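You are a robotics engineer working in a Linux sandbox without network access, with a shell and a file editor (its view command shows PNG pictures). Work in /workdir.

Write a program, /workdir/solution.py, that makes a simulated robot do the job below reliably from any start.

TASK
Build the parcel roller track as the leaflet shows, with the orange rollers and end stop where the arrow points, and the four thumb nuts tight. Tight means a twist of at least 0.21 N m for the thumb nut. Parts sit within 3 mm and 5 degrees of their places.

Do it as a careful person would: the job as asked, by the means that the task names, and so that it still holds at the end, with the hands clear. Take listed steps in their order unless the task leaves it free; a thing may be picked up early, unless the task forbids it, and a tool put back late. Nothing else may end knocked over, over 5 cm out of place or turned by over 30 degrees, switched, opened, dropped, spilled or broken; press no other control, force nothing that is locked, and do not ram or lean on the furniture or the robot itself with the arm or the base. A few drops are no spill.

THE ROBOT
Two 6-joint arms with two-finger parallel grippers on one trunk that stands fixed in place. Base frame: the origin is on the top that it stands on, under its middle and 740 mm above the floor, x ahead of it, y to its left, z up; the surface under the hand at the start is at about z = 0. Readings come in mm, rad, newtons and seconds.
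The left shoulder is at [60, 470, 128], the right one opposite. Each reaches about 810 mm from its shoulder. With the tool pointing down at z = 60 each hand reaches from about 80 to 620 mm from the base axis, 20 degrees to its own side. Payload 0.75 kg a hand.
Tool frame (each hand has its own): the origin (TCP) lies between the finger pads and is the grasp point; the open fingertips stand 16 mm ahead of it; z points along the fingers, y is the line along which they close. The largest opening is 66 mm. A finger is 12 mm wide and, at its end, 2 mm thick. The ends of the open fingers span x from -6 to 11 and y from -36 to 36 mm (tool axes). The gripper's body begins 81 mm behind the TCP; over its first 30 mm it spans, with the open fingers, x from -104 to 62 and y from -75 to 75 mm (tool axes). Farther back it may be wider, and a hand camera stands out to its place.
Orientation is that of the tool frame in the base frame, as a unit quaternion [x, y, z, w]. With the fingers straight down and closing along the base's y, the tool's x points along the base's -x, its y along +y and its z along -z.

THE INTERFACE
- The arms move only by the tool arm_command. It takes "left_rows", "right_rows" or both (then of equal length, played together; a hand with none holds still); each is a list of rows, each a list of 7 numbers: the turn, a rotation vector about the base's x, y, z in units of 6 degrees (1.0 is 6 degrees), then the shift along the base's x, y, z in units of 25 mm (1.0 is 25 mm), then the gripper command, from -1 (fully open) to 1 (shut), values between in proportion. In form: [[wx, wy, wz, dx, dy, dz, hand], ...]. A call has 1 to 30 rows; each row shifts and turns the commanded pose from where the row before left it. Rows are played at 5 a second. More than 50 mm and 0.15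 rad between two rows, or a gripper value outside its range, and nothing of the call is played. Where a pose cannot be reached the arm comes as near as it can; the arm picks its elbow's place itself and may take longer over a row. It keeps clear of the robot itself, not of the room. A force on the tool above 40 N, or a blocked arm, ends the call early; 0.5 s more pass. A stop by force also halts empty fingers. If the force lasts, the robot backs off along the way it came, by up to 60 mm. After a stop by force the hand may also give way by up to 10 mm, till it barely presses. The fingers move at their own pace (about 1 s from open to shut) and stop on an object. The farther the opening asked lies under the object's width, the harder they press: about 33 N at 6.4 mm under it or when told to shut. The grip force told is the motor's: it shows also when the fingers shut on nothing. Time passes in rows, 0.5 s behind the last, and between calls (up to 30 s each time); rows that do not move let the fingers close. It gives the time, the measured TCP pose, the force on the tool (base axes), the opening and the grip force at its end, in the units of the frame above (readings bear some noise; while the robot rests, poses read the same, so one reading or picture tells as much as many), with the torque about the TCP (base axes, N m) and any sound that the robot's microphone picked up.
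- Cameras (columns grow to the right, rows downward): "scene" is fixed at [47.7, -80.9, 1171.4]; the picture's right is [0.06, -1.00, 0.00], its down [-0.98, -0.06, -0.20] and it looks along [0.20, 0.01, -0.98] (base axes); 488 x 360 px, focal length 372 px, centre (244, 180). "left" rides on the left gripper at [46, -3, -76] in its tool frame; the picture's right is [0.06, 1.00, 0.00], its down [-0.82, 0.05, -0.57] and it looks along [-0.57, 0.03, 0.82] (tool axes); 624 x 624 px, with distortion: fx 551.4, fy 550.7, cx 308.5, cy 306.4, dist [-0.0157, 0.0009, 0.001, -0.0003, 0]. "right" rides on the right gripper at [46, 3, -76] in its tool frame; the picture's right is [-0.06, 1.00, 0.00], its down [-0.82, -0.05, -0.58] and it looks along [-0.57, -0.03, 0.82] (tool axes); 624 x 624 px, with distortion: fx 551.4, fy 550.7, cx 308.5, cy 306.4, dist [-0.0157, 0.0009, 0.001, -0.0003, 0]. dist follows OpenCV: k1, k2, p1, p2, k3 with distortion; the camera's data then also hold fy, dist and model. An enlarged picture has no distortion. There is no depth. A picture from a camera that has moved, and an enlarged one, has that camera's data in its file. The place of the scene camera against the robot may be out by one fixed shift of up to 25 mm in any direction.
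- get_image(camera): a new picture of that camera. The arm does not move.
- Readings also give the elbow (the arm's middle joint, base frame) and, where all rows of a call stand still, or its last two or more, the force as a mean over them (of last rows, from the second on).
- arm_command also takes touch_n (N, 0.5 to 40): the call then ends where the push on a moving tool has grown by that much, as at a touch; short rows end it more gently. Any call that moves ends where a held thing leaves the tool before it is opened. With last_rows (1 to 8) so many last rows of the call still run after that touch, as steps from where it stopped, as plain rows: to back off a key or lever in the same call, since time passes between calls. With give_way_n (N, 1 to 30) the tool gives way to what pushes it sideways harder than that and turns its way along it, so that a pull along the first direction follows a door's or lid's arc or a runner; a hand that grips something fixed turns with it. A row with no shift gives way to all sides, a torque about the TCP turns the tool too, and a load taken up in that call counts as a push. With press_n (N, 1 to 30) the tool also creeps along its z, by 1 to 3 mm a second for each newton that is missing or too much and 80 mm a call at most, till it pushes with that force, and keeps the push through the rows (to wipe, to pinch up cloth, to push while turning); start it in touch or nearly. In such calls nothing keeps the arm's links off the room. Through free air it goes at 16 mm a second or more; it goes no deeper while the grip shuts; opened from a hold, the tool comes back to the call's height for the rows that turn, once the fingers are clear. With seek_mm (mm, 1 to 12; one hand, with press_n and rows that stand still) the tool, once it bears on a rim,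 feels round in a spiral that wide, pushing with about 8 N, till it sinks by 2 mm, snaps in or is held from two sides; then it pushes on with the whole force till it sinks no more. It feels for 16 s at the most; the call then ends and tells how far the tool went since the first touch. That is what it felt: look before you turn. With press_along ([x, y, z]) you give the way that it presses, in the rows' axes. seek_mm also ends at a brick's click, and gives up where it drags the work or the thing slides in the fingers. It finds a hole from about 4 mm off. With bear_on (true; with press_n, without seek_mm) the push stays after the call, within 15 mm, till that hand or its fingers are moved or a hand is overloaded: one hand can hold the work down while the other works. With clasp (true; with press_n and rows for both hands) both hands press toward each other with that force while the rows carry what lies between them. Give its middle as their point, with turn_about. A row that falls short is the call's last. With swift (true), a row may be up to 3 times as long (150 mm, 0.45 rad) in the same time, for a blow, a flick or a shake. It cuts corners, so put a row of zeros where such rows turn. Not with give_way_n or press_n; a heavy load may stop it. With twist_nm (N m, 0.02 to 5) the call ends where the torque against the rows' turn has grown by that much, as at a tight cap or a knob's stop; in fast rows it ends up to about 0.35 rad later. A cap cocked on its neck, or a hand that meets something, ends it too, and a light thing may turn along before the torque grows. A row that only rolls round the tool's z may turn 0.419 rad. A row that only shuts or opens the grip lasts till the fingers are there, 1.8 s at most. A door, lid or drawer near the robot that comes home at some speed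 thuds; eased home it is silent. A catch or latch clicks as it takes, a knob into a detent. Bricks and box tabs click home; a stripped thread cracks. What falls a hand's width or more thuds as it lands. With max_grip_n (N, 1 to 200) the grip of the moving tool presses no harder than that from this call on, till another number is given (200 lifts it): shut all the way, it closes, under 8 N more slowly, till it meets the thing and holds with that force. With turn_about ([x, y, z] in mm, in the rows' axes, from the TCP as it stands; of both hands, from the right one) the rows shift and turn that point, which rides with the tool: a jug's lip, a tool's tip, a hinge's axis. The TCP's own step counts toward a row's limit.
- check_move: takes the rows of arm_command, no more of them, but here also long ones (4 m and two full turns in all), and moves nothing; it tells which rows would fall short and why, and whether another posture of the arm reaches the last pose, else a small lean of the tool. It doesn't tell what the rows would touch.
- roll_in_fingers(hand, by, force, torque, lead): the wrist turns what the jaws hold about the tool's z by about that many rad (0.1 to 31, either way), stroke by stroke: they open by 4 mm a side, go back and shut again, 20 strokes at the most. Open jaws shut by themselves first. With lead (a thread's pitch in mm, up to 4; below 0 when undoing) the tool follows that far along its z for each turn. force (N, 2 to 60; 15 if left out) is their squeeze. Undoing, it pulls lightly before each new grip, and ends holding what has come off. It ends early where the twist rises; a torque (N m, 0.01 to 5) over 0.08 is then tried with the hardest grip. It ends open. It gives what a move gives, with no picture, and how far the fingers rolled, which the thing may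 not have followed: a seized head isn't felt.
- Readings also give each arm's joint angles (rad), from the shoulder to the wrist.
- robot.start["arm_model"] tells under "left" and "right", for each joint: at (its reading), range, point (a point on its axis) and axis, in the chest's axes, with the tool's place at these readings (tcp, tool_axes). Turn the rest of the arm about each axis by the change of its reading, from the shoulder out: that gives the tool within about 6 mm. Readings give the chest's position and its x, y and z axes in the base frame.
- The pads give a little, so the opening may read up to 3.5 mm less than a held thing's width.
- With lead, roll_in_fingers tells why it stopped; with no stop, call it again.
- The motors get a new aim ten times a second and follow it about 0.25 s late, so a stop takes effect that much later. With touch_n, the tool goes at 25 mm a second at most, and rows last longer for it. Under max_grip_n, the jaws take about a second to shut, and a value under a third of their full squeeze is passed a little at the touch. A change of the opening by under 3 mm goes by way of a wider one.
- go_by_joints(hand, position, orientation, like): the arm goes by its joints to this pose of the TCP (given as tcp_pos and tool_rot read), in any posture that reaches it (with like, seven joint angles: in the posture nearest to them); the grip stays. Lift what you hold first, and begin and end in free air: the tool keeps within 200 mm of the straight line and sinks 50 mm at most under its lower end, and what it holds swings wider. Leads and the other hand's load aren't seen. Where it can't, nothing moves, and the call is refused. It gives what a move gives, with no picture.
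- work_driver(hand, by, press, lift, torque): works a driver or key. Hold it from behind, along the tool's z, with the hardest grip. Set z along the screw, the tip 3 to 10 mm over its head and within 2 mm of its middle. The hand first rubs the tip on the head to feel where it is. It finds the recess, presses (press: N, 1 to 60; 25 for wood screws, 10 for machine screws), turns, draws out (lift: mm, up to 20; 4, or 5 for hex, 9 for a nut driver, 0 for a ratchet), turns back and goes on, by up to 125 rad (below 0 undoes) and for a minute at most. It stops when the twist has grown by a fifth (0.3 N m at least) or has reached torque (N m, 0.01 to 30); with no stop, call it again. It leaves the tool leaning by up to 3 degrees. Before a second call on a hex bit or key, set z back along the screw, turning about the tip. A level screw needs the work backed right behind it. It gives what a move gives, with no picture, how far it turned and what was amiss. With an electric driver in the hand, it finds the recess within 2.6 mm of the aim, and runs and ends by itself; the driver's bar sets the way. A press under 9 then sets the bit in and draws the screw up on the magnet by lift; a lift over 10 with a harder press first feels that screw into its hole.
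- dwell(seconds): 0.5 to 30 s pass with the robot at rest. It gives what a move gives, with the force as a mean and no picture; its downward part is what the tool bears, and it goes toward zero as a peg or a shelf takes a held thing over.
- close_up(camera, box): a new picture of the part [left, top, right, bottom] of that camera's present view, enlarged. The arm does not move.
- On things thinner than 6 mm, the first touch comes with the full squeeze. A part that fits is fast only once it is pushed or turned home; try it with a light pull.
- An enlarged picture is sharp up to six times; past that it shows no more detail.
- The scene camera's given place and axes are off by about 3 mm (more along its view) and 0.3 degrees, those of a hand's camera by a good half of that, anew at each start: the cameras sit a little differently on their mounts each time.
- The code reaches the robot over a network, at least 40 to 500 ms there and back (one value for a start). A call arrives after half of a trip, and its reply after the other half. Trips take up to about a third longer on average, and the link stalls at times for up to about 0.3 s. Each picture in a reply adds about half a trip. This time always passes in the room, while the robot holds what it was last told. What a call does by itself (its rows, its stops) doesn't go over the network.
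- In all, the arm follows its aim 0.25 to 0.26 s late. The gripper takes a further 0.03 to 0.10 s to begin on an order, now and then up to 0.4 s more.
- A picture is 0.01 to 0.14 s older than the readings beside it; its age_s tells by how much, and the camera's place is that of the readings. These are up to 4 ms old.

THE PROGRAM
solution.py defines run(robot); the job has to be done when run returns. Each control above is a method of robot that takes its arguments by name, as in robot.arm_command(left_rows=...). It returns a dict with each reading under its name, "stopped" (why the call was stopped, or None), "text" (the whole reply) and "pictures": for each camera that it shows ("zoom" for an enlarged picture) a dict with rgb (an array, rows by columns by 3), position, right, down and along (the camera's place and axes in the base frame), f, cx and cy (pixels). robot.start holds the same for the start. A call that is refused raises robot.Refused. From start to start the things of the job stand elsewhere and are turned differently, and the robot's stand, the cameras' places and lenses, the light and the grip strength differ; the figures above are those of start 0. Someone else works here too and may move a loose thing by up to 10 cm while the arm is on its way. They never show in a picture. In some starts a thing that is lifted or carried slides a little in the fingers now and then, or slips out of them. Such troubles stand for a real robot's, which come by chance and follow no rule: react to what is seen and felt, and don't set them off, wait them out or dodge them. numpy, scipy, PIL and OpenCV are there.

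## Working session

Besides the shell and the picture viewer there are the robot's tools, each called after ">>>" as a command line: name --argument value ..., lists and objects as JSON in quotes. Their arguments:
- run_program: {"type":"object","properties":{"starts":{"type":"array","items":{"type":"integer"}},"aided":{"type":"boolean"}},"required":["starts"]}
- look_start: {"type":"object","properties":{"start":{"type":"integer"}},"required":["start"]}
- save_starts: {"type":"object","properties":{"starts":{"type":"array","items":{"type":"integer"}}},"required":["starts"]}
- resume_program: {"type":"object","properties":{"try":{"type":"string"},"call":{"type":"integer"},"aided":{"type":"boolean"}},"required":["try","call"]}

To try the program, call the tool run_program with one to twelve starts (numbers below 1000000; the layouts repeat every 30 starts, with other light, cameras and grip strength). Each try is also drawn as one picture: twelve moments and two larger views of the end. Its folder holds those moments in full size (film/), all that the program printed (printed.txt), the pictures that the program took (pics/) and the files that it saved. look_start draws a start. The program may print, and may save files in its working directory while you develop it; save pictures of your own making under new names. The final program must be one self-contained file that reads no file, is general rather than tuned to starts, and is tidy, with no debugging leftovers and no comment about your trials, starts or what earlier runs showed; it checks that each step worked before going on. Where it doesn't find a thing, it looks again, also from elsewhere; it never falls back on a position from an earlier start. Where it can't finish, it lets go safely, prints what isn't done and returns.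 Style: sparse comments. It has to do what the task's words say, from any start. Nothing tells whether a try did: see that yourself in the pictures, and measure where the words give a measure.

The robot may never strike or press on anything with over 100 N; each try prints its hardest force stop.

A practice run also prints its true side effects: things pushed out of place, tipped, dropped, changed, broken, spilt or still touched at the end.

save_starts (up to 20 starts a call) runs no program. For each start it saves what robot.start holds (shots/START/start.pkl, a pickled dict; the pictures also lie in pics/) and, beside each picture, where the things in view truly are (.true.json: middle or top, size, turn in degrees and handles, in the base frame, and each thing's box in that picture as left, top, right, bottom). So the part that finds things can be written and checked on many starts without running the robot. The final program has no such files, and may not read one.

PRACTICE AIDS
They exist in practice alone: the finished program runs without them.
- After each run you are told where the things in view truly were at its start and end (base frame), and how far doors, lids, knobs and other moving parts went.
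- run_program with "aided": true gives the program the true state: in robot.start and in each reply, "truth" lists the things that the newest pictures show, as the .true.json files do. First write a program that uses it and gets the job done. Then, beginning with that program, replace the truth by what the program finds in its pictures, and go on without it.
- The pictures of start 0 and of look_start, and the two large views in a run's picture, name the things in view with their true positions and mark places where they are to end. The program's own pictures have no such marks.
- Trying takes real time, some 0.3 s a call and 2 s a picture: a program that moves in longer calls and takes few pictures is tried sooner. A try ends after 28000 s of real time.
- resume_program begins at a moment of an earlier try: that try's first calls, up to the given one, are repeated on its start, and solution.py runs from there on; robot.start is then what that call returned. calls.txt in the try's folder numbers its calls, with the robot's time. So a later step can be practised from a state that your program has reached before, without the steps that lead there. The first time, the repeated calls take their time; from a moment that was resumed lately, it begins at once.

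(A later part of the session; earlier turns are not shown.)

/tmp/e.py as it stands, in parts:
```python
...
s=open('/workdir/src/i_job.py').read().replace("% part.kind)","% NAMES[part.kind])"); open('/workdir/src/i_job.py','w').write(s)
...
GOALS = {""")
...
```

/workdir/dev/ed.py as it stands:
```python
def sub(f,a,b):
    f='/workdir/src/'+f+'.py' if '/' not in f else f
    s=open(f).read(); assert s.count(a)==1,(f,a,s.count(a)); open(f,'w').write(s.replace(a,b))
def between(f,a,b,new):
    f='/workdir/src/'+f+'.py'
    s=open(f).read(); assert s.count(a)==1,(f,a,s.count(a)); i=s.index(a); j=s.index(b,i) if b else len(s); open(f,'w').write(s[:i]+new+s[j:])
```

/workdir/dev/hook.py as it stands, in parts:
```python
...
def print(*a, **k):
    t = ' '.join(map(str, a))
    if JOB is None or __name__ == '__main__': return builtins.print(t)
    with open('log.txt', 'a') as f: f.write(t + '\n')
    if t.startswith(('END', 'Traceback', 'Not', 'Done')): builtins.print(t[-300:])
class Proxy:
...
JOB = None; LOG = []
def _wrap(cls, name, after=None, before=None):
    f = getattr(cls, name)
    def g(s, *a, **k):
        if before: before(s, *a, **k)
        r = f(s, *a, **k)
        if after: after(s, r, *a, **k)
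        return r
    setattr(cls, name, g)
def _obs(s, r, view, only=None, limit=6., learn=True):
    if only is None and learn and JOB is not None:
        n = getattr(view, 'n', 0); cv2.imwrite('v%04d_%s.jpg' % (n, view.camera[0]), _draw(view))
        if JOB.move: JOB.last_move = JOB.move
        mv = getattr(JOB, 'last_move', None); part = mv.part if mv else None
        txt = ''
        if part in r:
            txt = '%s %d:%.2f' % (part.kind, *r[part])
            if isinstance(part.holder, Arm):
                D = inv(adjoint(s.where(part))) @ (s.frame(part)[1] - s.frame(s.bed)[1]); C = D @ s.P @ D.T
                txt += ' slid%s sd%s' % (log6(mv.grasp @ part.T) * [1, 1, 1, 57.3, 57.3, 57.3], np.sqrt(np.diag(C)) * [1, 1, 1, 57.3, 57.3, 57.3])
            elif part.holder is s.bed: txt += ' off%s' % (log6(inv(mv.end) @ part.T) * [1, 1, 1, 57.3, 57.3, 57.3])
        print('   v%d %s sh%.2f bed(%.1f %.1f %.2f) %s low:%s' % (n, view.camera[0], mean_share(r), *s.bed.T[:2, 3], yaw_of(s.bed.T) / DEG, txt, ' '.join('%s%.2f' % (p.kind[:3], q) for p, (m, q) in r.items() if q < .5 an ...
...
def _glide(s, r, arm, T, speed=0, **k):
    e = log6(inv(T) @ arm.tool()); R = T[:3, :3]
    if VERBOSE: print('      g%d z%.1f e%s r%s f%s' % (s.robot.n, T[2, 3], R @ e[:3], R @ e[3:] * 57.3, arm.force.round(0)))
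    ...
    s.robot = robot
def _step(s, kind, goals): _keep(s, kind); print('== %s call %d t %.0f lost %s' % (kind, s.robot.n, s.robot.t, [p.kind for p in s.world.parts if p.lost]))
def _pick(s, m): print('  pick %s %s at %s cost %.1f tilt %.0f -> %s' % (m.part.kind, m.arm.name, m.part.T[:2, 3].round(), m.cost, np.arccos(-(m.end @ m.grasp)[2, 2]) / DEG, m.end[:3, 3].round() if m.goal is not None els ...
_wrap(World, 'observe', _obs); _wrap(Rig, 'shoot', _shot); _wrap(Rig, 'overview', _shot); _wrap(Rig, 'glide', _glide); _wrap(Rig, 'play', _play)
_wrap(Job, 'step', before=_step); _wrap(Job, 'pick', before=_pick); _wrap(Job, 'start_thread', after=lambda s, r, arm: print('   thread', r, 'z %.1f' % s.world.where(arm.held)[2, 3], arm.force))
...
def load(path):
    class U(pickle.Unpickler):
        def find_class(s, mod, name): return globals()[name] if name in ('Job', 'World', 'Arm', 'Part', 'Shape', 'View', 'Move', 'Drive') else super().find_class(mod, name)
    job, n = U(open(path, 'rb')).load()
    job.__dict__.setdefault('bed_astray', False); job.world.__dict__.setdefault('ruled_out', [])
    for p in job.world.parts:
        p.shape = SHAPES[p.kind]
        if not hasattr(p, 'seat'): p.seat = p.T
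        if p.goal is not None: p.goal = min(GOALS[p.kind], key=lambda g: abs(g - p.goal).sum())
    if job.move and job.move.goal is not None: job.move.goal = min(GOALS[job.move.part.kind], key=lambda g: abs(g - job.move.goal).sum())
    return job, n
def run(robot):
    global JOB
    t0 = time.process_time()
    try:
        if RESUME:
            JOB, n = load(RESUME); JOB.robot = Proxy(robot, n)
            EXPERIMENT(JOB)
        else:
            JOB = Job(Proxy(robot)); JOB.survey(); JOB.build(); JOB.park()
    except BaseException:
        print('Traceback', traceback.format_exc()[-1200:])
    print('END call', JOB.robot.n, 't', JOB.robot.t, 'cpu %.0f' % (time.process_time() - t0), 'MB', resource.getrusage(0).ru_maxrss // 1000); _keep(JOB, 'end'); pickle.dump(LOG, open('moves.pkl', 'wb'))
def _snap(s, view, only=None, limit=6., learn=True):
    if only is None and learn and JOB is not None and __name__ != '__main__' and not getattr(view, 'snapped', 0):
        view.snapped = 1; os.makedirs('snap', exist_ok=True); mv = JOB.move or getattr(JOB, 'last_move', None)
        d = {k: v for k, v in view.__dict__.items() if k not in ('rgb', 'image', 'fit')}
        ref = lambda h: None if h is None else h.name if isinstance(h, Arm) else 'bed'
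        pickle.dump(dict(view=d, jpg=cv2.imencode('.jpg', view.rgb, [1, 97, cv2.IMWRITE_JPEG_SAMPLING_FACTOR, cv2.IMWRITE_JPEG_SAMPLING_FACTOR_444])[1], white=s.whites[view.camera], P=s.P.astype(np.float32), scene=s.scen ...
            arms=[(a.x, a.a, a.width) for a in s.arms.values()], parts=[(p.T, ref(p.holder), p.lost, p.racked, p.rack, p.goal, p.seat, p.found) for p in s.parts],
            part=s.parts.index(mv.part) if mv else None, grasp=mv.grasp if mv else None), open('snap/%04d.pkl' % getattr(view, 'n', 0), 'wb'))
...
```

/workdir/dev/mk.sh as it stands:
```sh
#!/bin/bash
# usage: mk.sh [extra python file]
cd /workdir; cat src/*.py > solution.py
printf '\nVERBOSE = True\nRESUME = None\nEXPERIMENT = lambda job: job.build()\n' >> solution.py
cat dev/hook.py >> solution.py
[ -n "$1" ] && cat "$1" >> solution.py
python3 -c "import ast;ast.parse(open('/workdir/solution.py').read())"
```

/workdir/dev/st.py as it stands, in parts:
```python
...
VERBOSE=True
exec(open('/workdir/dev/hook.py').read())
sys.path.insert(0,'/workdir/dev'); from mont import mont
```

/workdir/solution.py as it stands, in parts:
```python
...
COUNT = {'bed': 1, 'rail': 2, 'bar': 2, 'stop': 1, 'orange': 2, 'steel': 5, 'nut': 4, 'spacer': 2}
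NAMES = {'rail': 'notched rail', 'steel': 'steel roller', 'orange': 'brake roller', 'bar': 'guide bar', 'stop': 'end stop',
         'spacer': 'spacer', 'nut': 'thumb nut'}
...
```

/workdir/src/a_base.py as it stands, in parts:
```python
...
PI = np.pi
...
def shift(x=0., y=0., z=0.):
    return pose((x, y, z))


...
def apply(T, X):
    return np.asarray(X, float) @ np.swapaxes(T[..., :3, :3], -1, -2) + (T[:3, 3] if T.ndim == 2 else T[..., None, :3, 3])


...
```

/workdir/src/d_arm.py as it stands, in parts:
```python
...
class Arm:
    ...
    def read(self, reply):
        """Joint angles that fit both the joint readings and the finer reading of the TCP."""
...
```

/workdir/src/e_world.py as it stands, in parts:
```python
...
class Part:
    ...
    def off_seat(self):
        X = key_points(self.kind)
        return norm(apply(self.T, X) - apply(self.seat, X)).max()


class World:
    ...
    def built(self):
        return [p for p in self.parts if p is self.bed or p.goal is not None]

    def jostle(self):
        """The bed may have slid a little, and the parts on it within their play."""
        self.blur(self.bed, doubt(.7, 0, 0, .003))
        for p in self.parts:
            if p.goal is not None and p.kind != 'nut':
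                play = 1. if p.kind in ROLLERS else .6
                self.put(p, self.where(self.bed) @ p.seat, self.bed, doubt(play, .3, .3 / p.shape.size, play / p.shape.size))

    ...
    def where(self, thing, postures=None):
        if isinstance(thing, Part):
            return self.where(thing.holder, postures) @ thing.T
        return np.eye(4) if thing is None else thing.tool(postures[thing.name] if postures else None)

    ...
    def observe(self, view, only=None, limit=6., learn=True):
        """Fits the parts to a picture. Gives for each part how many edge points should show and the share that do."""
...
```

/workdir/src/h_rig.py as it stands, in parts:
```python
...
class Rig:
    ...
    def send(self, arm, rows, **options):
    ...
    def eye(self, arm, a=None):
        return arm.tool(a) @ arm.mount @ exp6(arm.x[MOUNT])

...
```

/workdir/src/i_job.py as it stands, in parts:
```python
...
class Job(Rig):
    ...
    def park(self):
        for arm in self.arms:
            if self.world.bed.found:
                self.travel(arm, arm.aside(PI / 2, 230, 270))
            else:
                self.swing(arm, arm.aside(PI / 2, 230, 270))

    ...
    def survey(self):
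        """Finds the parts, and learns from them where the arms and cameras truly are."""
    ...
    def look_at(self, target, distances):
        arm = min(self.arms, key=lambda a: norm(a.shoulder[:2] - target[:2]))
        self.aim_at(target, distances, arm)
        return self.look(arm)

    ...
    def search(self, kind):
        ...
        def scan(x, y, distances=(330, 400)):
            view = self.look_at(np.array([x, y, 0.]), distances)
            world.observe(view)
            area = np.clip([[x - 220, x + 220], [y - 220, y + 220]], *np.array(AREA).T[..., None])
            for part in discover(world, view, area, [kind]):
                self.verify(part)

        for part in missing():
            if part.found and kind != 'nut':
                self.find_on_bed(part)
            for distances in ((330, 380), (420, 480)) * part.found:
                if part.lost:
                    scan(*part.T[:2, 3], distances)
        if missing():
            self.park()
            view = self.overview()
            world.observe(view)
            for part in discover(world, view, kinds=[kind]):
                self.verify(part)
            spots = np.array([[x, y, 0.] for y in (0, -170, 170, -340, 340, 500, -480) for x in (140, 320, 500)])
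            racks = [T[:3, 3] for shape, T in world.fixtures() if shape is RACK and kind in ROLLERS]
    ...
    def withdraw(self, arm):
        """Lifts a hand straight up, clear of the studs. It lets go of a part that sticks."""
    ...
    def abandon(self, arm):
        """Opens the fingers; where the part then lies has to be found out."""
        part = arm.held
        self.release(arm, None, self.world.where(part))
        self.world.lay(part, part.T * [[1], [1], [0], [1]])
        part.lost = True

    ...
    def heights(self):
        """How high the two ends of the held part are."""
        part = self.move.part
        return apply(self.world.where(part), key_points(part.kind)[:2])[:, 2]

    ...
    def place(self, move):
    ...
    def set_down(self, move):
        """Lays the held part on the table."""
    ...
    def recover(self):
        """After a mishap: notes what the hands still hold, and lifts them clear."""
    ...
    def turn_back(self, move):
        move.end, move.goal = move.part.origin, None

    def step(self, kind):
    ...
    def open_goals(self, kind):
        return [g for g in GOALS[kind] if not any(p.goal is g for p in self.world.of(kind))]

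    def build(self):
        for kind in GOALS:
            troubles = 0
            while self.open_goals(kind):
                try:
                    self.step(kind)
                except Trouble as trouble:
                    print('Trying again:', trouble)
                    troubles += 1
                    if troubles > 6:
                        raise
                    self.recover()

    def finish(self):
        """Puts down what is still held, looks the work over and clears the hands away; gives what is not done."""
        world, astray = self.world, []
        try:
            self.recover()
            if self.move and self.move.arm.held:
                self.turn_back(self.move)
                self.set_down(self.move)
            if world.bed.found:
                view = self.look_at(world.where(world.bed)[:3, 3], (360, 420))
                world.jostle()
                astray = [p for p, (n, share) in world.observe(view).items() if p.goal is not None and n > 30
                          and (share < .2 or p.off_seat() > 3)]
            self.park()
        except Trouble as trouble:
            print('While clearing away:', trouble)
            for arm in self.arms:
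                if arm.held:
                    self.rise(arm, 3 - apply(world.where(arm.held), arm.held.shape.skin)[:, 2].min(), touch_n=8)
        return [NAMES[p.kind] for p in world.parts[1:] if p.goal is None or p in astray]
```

```bash
cd /workdir; cat > /tmp/e1.py <<'E'
exec(open('/workdir/dev/ed.py').read())
sub('i_job','scan(*part.T[:2, 3], distances)','scan(*world.where(part)[:2, 3], distances)')
between('i_job','    def build(self',None,'''    def build(self):
        for kind in GOALS:
            troubles, upset = 0, False
            while self.open_goals(kind):
                try:
                    if upset:
                        self.recover()
                    upset = False
                    self.step(kind)
                except Trouble as trouble:
                    troubles, upset = troubles + 1, True
                    if troubles > 6 + 2 * COUNT[kind]:
                        raise
                    print('Trying again:', trouble)

    def put_back(self):
        self.recover()
        if self.move and self.move.arm.held:
            self.turn_back(self.move)
            self.set_down(self.move)

    def let_go(self):
        """Lowers what a hand still holds until it rests on something."""
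        for arm in self.arms:
            if arm.held:
                height = apply(self.world.where(arm.held), arm.held.shape.skin)[:, 2].min()
                self.send(arm, [[0, 0, 0, 0, 0, -.1]] * max(1, int(height / 2.5)), touch_n=10)
                self.abandon(arm)
                self.withdraw(arm)

    def inspect(self):
        world = self.world
        if len(world.built()) > 1:
            view = self.look_at(world.where(world.bed)[:3, 3], (360, 420))
            world.jostle()
            for part, (n, share) in world.observe(view).items():
                if part.goal is not None and n > 40 and (share < .15 or part.off_seat() > 3):
                    part.goal = None

    def finish(self):
        """Puts down what is still held, looks the work over and clears the hands away; gives the parts not in place."""
        for action in self.put_back, self.let_go, self.inspect, self.park:
            try:
                action()
            except Trouble as trouble:
                print('While clearing away:', trouble)
        return [NAMES[p.kind] for p in self.world.parts[1:] if p.goal is None]


def run(robot):
    job = Job(robot)
    try:
        job.survey()
        job.build()
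    except Trouble as trouble:
        print('Giving up:', trouble)
    left = job.finish()
    print('Not done: ' + ', '.join(left) if left else 'Done: the track is built and its nuts are tight.')
''')
H='/workdir/dev/hook.py'
sub(H,"def _step(s, kind, goals)","def _step(s, kind)")
sub(H,"""def _obs(s, r, view, only=None, limit=6., learn=True):
    if only is None and learn and JOB is not None:""","""def _follow(s, r, views, part):
    for v in views: _obs(s.world, s.world.observe(v, learn=False), v)
def _obs(s, r, view, only=None, limit=6., learn=True):
    if only is None and learn and JOB is not None:""")
sub(H,"_wrap(World, 'observe', _obs);","_wrap(World, 'observe', _obs); _wrap(Job, 'follow', _follow); _wrap(Rig, 'stir', lambda s, r, arm, T, radius: (print('   stir', radius), _glide(s, r, arm, T)));")
sub(H,"    if only is None and learn and JOB is not None and __name__","    if (only is None or len(only) > 1) and learn and JOB is not None and __name__")
sub(H,"""def run(robot):
    global JOB""","""_run, _Job = run, Job.__init__
def _init(s, robot):
    global JOB
    _Job(s, robot); JOB = s
Job.__init__ = _init
def run(robot):
    global JOB""")
sub(H,"JOB = Job(Proxy(robot)); JOB.survey(); JOB.build(); JOB.park()","_run(Proxy(robot))")
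sub(H,"        if not hasattr(p, 'seat'): p.seat = p.T\n","        p.__dict__.setdefault('origin', None)\n")
sub(H,"('END', 'Traceback', 'Not', 'Done')","('END', 'Traceback', 'Not', 'Done', 'Giving')")
E
python3 /tmp/e1.py; python3 dev/names.py | grep -v "unused local"; dev/mk.sh; ls runs/028_start11/state*  runs/028_start9/state*| tr '\n' ' '
```

```text
unused globals {'run', 'finger_shape', 'TABLE'}
stored, never read {'fit'}
longest line 145
runs/028_start11/state_0045_rail.pkl runs/028_start11/state_0152_rail.pkl runs/028_start11/state_0215_rail.pkl runs/028_start11/state_0217_rail.pkl runs/028_start11/state_0313_rail.pkl runs/028_start11/state_0395_rail.pkl runs/028_start11/state_0477_rail.pkl runs/028_start11/state_0559_rail.pkl runs/028_start11/state_0641_end.pkl runs/028_start9/state_0045_rail.pkl runs/028_start9/state_0083_rail.pkl runs/028_start9/state_0123_steel.pkl runs/028_start9/state_0127_steel.pkl runs/028_start9/state_0164_steel.pkl runs/028_start9/state_0197_steel.pkl runs/028_start9/state_0229_steel.pkl runs/028_start9/state_0266_steel.pkl runs/028_start9/state_0298_orange.pkl runs/028_start9/state_0335_orange.pkl runs/028_start9/state_0369_bar.pkl runs/028_start9/state_0374_bar.pkl runs/028_start9/state_0447_bar.pkl runs/028_start9/state_0484_stop.pkl runs/028_start9/state_0520_spacer.pkl runs/028_start9/state_0596_spacer.pkl runs/028_start9/state_0678_spacer.pkl runs/028_start9/state_0707_nut.pkl runs/028_start9/state_0806_nut.pkl runs/028_start9/state_0906_nut.pkl runs/028_start9/state_1010_nut.pkl runs/028_start9/state_1013_nut.pkl runs/028_start9/state_1016_nut.pkl runs/028_start9/state_1019_nut.pkl runs/028_start9/state_1022_nut.pkl runs/028_start9/state_1025_nut.pkl runs/028_start9/state_1028_nut.pkl runs/028_start9/state_1031_end.pkl 
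```

```bash
cd /workdir; cat > dev/x1.py <<'E'
_pass, _target = Job.pass_step, Job.target
BIAS = [np.eye(4)]
Job.target = lambda s, z: BIAS[0] @ _target(s, z)
def pass_step(s, arm, part):
    rng = np.random.default_rng(s.robot.n)
    for k in range(NB):
        a = rng.uniform(0, 2 * PI); r = (1., 1.4, 1.8)[k % 3]
        BIAS[0] = shift(r * np.cos(a), r * np.sin(a)); n = s.robot.n
        print('BIAS', part.kind, r, round(a, 1))
        try: _pass(s, arm, part); print('BIAS ok', s.heights())
        except Trouble as t: print('BIAS failed', t)
        BIAS[0] = np.eye(4)
    _pass(s, arm, part)
Job.pass_step = pass_step
NB = 5
for k in list(GOALS)[1:]:
    if k not in ('bar', 'stop', 'spacer'): del GOALS[k]
for k in 'rail', 'bar', 'spacer': pass
del GOALS['bar'], GOALS['stop'], GOALS['spacer']
E
dev/mk.sh dev/x1.py
```

```text
(no output)
```

>>> run_program --starts '[11,10]' --aided true

```text
start 11: the program ran to its end; ended at 425 s after 254 calls; force stops 0; side effects: none; picture: runs/029_start11/film.png
truly, at the start (base frame, mm): track bed middle [295.0, -4.0, 39.0], turned -86.0 degrees; notched rail middle [377.0, 253.0, 15.0], turned 0.0 degrees; guide bar middle [368.0, 292.0, 8.0], turned 0.0 degrees; spacer middle [441.0, 156.0, 6.0], turned 119.0 degrees; notched rail middle [381.0, -215.0, 15.0], turned 0.0 degrees; guide bar middle [245.0, -262.0, 8.0], turned 175.0 degrees; spacer middle [132.0, -40.0, 6.0], turned 118.0 degrees; end stop middle [488.0, -36.0, 12.0], turned 5.0 degrees; steel roller middle [257.0, 400.0, 24.0], turned 0.0 degrees; steel roller middle [369.0, 400.0, 24.0], turned 0.0 degrees; steel roller middle [371.0, -380.0, 24.0], turned 0.0 degrees; steel roller middle [425.0, 400.0, 24.0], turned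 0.0 degrees; brake roller middle [315.0, 400.0, 24.0], turned 0.0 degrees; thumb nut middle [373.0, 203.0, 8.0], turned -5.0 degrees; thumb nut middle [411.0, 62.0, 8.0], turned 90.0 degrees; thumb nut middle [427.0, -150.0, 8.0], turned 85.0 degrees
truly, at the end (base frame, mm): track bed middle [295.0, -4.0, 39.0], turned -86.0 degrees; notched rail middle [355.0, -1.0, 26.0], turned -86.0 degrees; guide bar middle [368.0, 292.0, 8.0], turned 0.0 degrees; spacer middle [441.0, 156.0, 6.0], turned 119.0 degrees; notched rail middle [234.0, -8.0, 26.0], turned 94.0 degrees; guide bar middle [245.0, -262.0, 8.0], turned 175.0 degrees; spacer middle [132.0, -40.0, 6.0], turned 118.0 degrees; end stop middle [488.0, -36.0, 12.0], turned 5.0 degrees; steel roller middle [257.0, 400.0, 24.0], turned 0.0 degrees; steel roller middle [257.0, -380.0, 24.0], turned 0.0 degrees; steel roller middle [369.0, 400.0, 24.0], turned 0.0 degrees; steel roller middle [371.0, -380.0, 24.0], turned 0.0 degrees; steel roller middle [425.0, 400.0, 24.0], turned 0.0 degrees; brake roller middle [315.0, 400.0, 24.0], turned 0.0 degrees; brake roller middle [313.0, -380.0, 24.0], turned 0.0 degrees; thumb nut middle [373.0, 203.0, 8.0], turned -5.0 degrees
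Not done: guide bar, guide bar, end stop, brake roller, brake roller, steel roller, steel roller, steel roller, steel roller, steel roller, thumb nut, thumb nut, thumb nut, thumb nut, spacer, spacer
END call 254 t 424.9 cpu 53 MB 244

start 10: the program ran to its end; ended at 356 s after 211 calls; force stops 0; side effects: none; picture: runs/029_start10/film.png
truly, at the start (base frame, mm): track bed middle [177.0, 0.0, 39.0], turned -84.0 degrees; notched rail middle [274.0, 234.0, 15.0], turned 172.0 degrees; guide bar middle [555.0, 302.0, 8.0], turned 176.0 degrees; spacer middle [325.0, 93.0, 6.0], turned 142.0 degrees; notched rail middle [385.0, -223.0, 15.0], turned 2.0 degrees; guide bar middle [332.0, -267.0, 8.0], turned -1.0 degrees; spacer middle [513.0, -335.0, 6.0], turned 30.0 degrees; end stop middle [483.0, -18.0, 12.0], turned -10.0 degrees; steel roller middle [257.0, 400.0, 24.0], turned 0.0 degrees; steel roller middle [257.0, -380.0, 24.0], turned 0.0 degrees; steel roller middle [369.0, 400.0, 24.0], turned 0.0 degrees; steel roller middle [371.0, -380.0, 24.0], turned 0.0 degrees; steel roller middle [425.0, 400.0, 24.0], turned 0.0 degrees; brake roller middle [315.0, 400.0, 24.0], turned 0.0 degrees; brake roller middle [313.0, -380.0, 24.0], turned 0.0 degrees; thumb nut middle [340.0, 44.0, 8.0], turned -141.0 degrees
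truly, at the end (base frame, mm): track bed middle [177.0, 0.0, 39.0], turned -84.0 degrees; notched rail middle [236.0, 6.0, 26.0], turned 96.0 degrees; guide bar middle [555.0, 302.0, 8.0], turned 176.0 degrees; spacer middle [325.0, 93.0, 6.0], turned 142.0 degrees; notched rail middle [117.0, -7.0, 26.0], turned 96.0 degrees; guide bar middle [332.0, -267.0, 8.0], turned -1.0 degrees; spacer middle [513.0, -335.0, 6.0], turned 30.0 degrees; end stop middle [483.0, -18.0, 12.0], turned -10.0 degrees; steel roller middle [257.0, 400.0, 24.0], turned 0.0 degrees; steel roller middle [257.0, -380.0, 24.0], turned 0.0 degrees; steel roller middle [369.0, 400.0, 24.0], turned 0.0 degrees; steel roller middle [371.0, -380.0, 24.0], turned 0.0 degrees; steel roller middle [425.0, 400.0, 24.0], turned 0.0 degrees; brake roller middle [315.0, 400.0, 24.0], turned 0.0 degrees; brake roller middle [313.0, -380.0, 24.0], turned 0.0 degrees; thumb nut middle [340.0, 44.0, 8.0], turned -141.0 degrees
Not done: guide bar, guide bar, end stop, brake roller, brake roller, steel roller, steel roller, steel roller, steel roller, steel roller, thumb nut, thumb nut, thumb nut, thumb nut, spacer, spacer
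END call 211 t 355.7 cpu 46 MB 227
```

```bash
cd /workdir; for s in 11 10; do echo "# $s"; grep -E "^BIAS|stir|^Try|^   v.* l .*slid|^   v.* r .*slid|g[0-9]+ z(8[0-3]|7[0-9])\." runs/029_start$s/log.txt | awk '/^BIAS/{p=1} p' | grep -v "^   v" | cut -c1-90 | head -70; done
```

```text
# 11
BIAS rail 1.0 3.6
      g89 z80.7 e[-0.12  0.83 -0.96] r[ 0.08 -0.09  0.06] f[ 2. -1.  0.]
BIAS ok [56.91 56.77]
BIAS rail 1.4 4.9
      g93 z80.7 e[-0.45  0.96 -1.23] r[ 0.21  0.09 -0.06] f[ 2. -2.  4.]
   stir 1.3
      g98 z80.7 e[-0.39  0.24  5.64] r[-0.22 -0.17 -0.26] f[-2.  2. -2.]
   stir 2
      g103 z80.7 e[-0.66  0.76  5.49] r[-0.33 -0.26 -0.22] f[ 4. -7.  1.]
   stir 1.6
      g108 z80.7 e[-0.56  1.33 -0.43] r[ 0.16  0.19 -0.14] f[ 3. -3. -2.]
BIAS ok [57.36 57.89]
BIAS rail 1.8 1.1
      g112 z80.6 e[-1.5  -1.23 -0.28] r[-0.06 -0.   -0.35] f[ 1. -2.  2.]
   stir 1.3
      g117 z80.7 e[-1.59 -0.68 -3.83] r[ 0.25  0.37 -0.31] f[ 4. -6. -2.]
BIAS ok [55.24 52.27]
BIAS rail 1.0 3.0
      g121 z80.8 e[-0.86  0.17  1.14] r[ 0.03  0.2  -0.08] f[ 0. -1.  1.]
   stir 1.3
      g126 z80.8 e[-0.65  0.44 -1.4 ] r[-0.03  0.28 -0.13] f[ 1. -3. -2.]
BIAS ok [56.6  55.98]
BIAS rail 1.4 2.7
      g130 z80.8 e[-0.91  0.13 -0.62] r[-0.26  0.09 -0.18] f[-0.  1. -0.]
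BIAS ok [57.01 57.46]
      g134 z80.8 e[-0.72  0.45 -2.19] r[ 0.42 -0.01 -0.34] f[-0. -2. -1.]
      g137 z70.3 e[-1.93  0.83 -1.1 ] r[ 0.08  0.08 -0.19] f[-0. -1. -2.]
      g149 z79.0 e[-0.57 -0.19  1.94] r[-0.05 -0.04  0.07] f[ 1. -0.  1.]
BIAS rail 1.0 5.4
      g196 z79.4 e[-0.47 -0.15  5.14] r[ 0.31 -0.16  0.  ] f[ 0. -1. 11.]
   stir 1.3
      g201 z79.4 e[0.68 0.64 0.83] r[ 0.27 -0.04 -0.11] f[ 1. -1. -1.]
BIAS ok [57.97 59.06]
BIAS rail 1.4 5.4
      g205 z79.4 e[-0.32  0.31 -0.52] r[-0.08  0.1  -0.03] f[ 1.  1. -1.]
BIAS ok [57.37 56.84]
BIAS rail 1.8 1.7
      g209 z79.4 e[ 1.02 -0.94  4.92] r[-0.03  0.01 -0.15] f[-1. -3. 14.]
   stir 1.3
      g214 z79.3 e[ 1.44 -1.33 -0.46] r[-0.29  0.08 -0.03] f[-1. -7. -1.]
BIAS ok [58.54 56.11]
BIAS rail 1.0 3.0
      g218 z79.3 e[ 1.46 -0.77  0.71] r[-0.17 -0.16 -0.09] f[2. 1. 1.]
   stir 1.3
      g223 z79.6 e[1.32 0.36 0.04] r[ 0.14 -0.02 -0.05] f[-0. -1. -0.]
BIAS ok [58.97 57.31]
BIAS rail 1.4 2.9
      g227 z79.6 e[1.46 0.14 1.65] r[ 0.09 -0.12 -0.1 ] f[1. 1. 2.]
   stir 1.3
      g232 z79.7 e[ 1.43 -0.52 -0.94] r[ 0.08 -0.16  0.04] f[ 1. -1. -1.]
BIAS ok [56.75 56.8 ]
      g236 z79.7 e[0.53 0.11 0.86] r[-0.13 -0.18 -0.01] f[1. 0. 0.]
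      g239 z71.7 e[0.94 0.49 0.29] r[-0.22  0.04 -0.13] f[ 1. -1.  0.]
# 10
BIAS rail 1.0 6.3
      g84 z82.2 e[-1.    0.15  0.47] r[ 0.15 -0.01  0.09] f[-0.  3.  0.]
BIAS ok [58.3  58.57]
BIAS rail 1.4 5.4
      g88 z82.2 e[-1.07  1.51  1.3 ] r[ 0.47 -0.16  0.36] f[0. 4. 2.]
BIAS ok [58.51 59.64]
BIAS rail 1.8 1.4
      g92 z82.2 e[-0.93 -1.06 -1.21] r[0.09 0.12 0.07] f[-1.  0. -1.]
BIAS ok [56.39 56.51]
BIAS rail 1.0 6.2
      g96 z82.2 e[-0.15  0.53  1.58] r[ 0.39 -0.1  -0.09] f[0. 0. 2.]
   stir 1.3
      g101 z82.2 e[-0.75  0.69  0.29] r[ 0.29 -0.08  0.11] f[ 0. -2. -0.]
BIAS ok [57.9  57.67]
BIAS rail 1.4 2.6
      g105 z82.3 e[ 0.4  -0.39  0.87] r[0.4  0.05 0.03] f[0. 1. 1.]
BIAS ok [58.07 59.33]
      g109 z82.3 e[0.12 0.5  1.86] r[ 0.16 -0.3   0.08] f[0. 2. 2.]
      g112 z74.9 e[0.02 0.5  1.57] r[ 0.13 -0.3   0.12] f[-1.  2.  0.]
      g124 z79.0 e[ 0.34  0.06 -0.03] r[0.11 0.21 0.2 ] f[-1.  0.  2.]
BIAS rail 1.0 0.5
      g151 z78.7 e[-0.02 -0.68  5.5 ] r[-0.31 -0.22 -0.09] f[-0.  1. 14.]
   stir 1.3
      g156 z78.8 e[-0.98 -0.63  0.3 ] r[-0.16  0.11  0.12] f[ 2. -5. -3.]
BIAS ok [59.22 57.27]
BIAS rail 1.4 1.6
      g160 z78.8 e[ 0.17 -1.    5.43] r[-0.6  -0.25  0.05] f[-1.  1.  8.]
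   stir 1.3
      g165 z78.9 e[-0.64 -1.48  0.31] r[-0.33 -0.01 -0.05] f[ 0. -3. -4.]
BIAS ok [58.47 57.87]
BIAS rail 1.8 1.4
      g169 z78.9 e[-0.62 -1.7   1.  ] r[-0.78 -0.15 -0.13] f[ 1. -2.  3.]
   stir 1.3
      g174 z78.8 e[-1.12 -1.6  -2.13] r[-0.52 -0.21 -0.14] f[ 2. -9. -1.]
BIAS ok [55.82 55.33]
BIAS rail 1.0 4.6
      g178 z78.9 e[-0.21  0.3  -0.97] r[-0.24 -0.21 -0.04] f[ 0.  0. -0.]
BIAS ok [56.22 57.11]
BIAS rail 1.4 2.9
      g182 z78.8 e[ 0.39 -0.15  1.76] r[-0.75 -0.21 -0.03] f[ 0. -1.  3.]
   stir 1.3
      g187 z78.8 e[ 0.57 -0.28 -0.37] r[-0.23 -0.24 -0.03] f[ 2. -5. -2.]
BIAS ok [58.29 56.69]
      g191 z78.9 e[-0.58  0.13 -1.37] r[-0.33 -0.27 -0.11] f[ 1. -3. -0.]
```

```bash
cd /workdir && dev/mk.sh && wc -l src/*.py solution.py && python3 dev/names.py | grep -v "unused local"; df -h . | tail -1; ls runs | tail -5
```

```text
    92 src/a_base.py
   195 src/b_shapes.py
   187 src/c_view.py
   172 src/d_arm.py
   352 src/e_world.py
   171 src/f_find.py
   205 src/g_plan.py
   181 src/h_rig.py
   579 src/i_job.py
  2256 solution.py
  4390 total
unused globals {'run', 'TABLE', 'finger_shape'}
stored, never read {'fit'}
longest line 145
/dev/vda        252G  5.9G   76G   8% /
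027_start9
028_start11
028_start9
029_start10
029_start11
```

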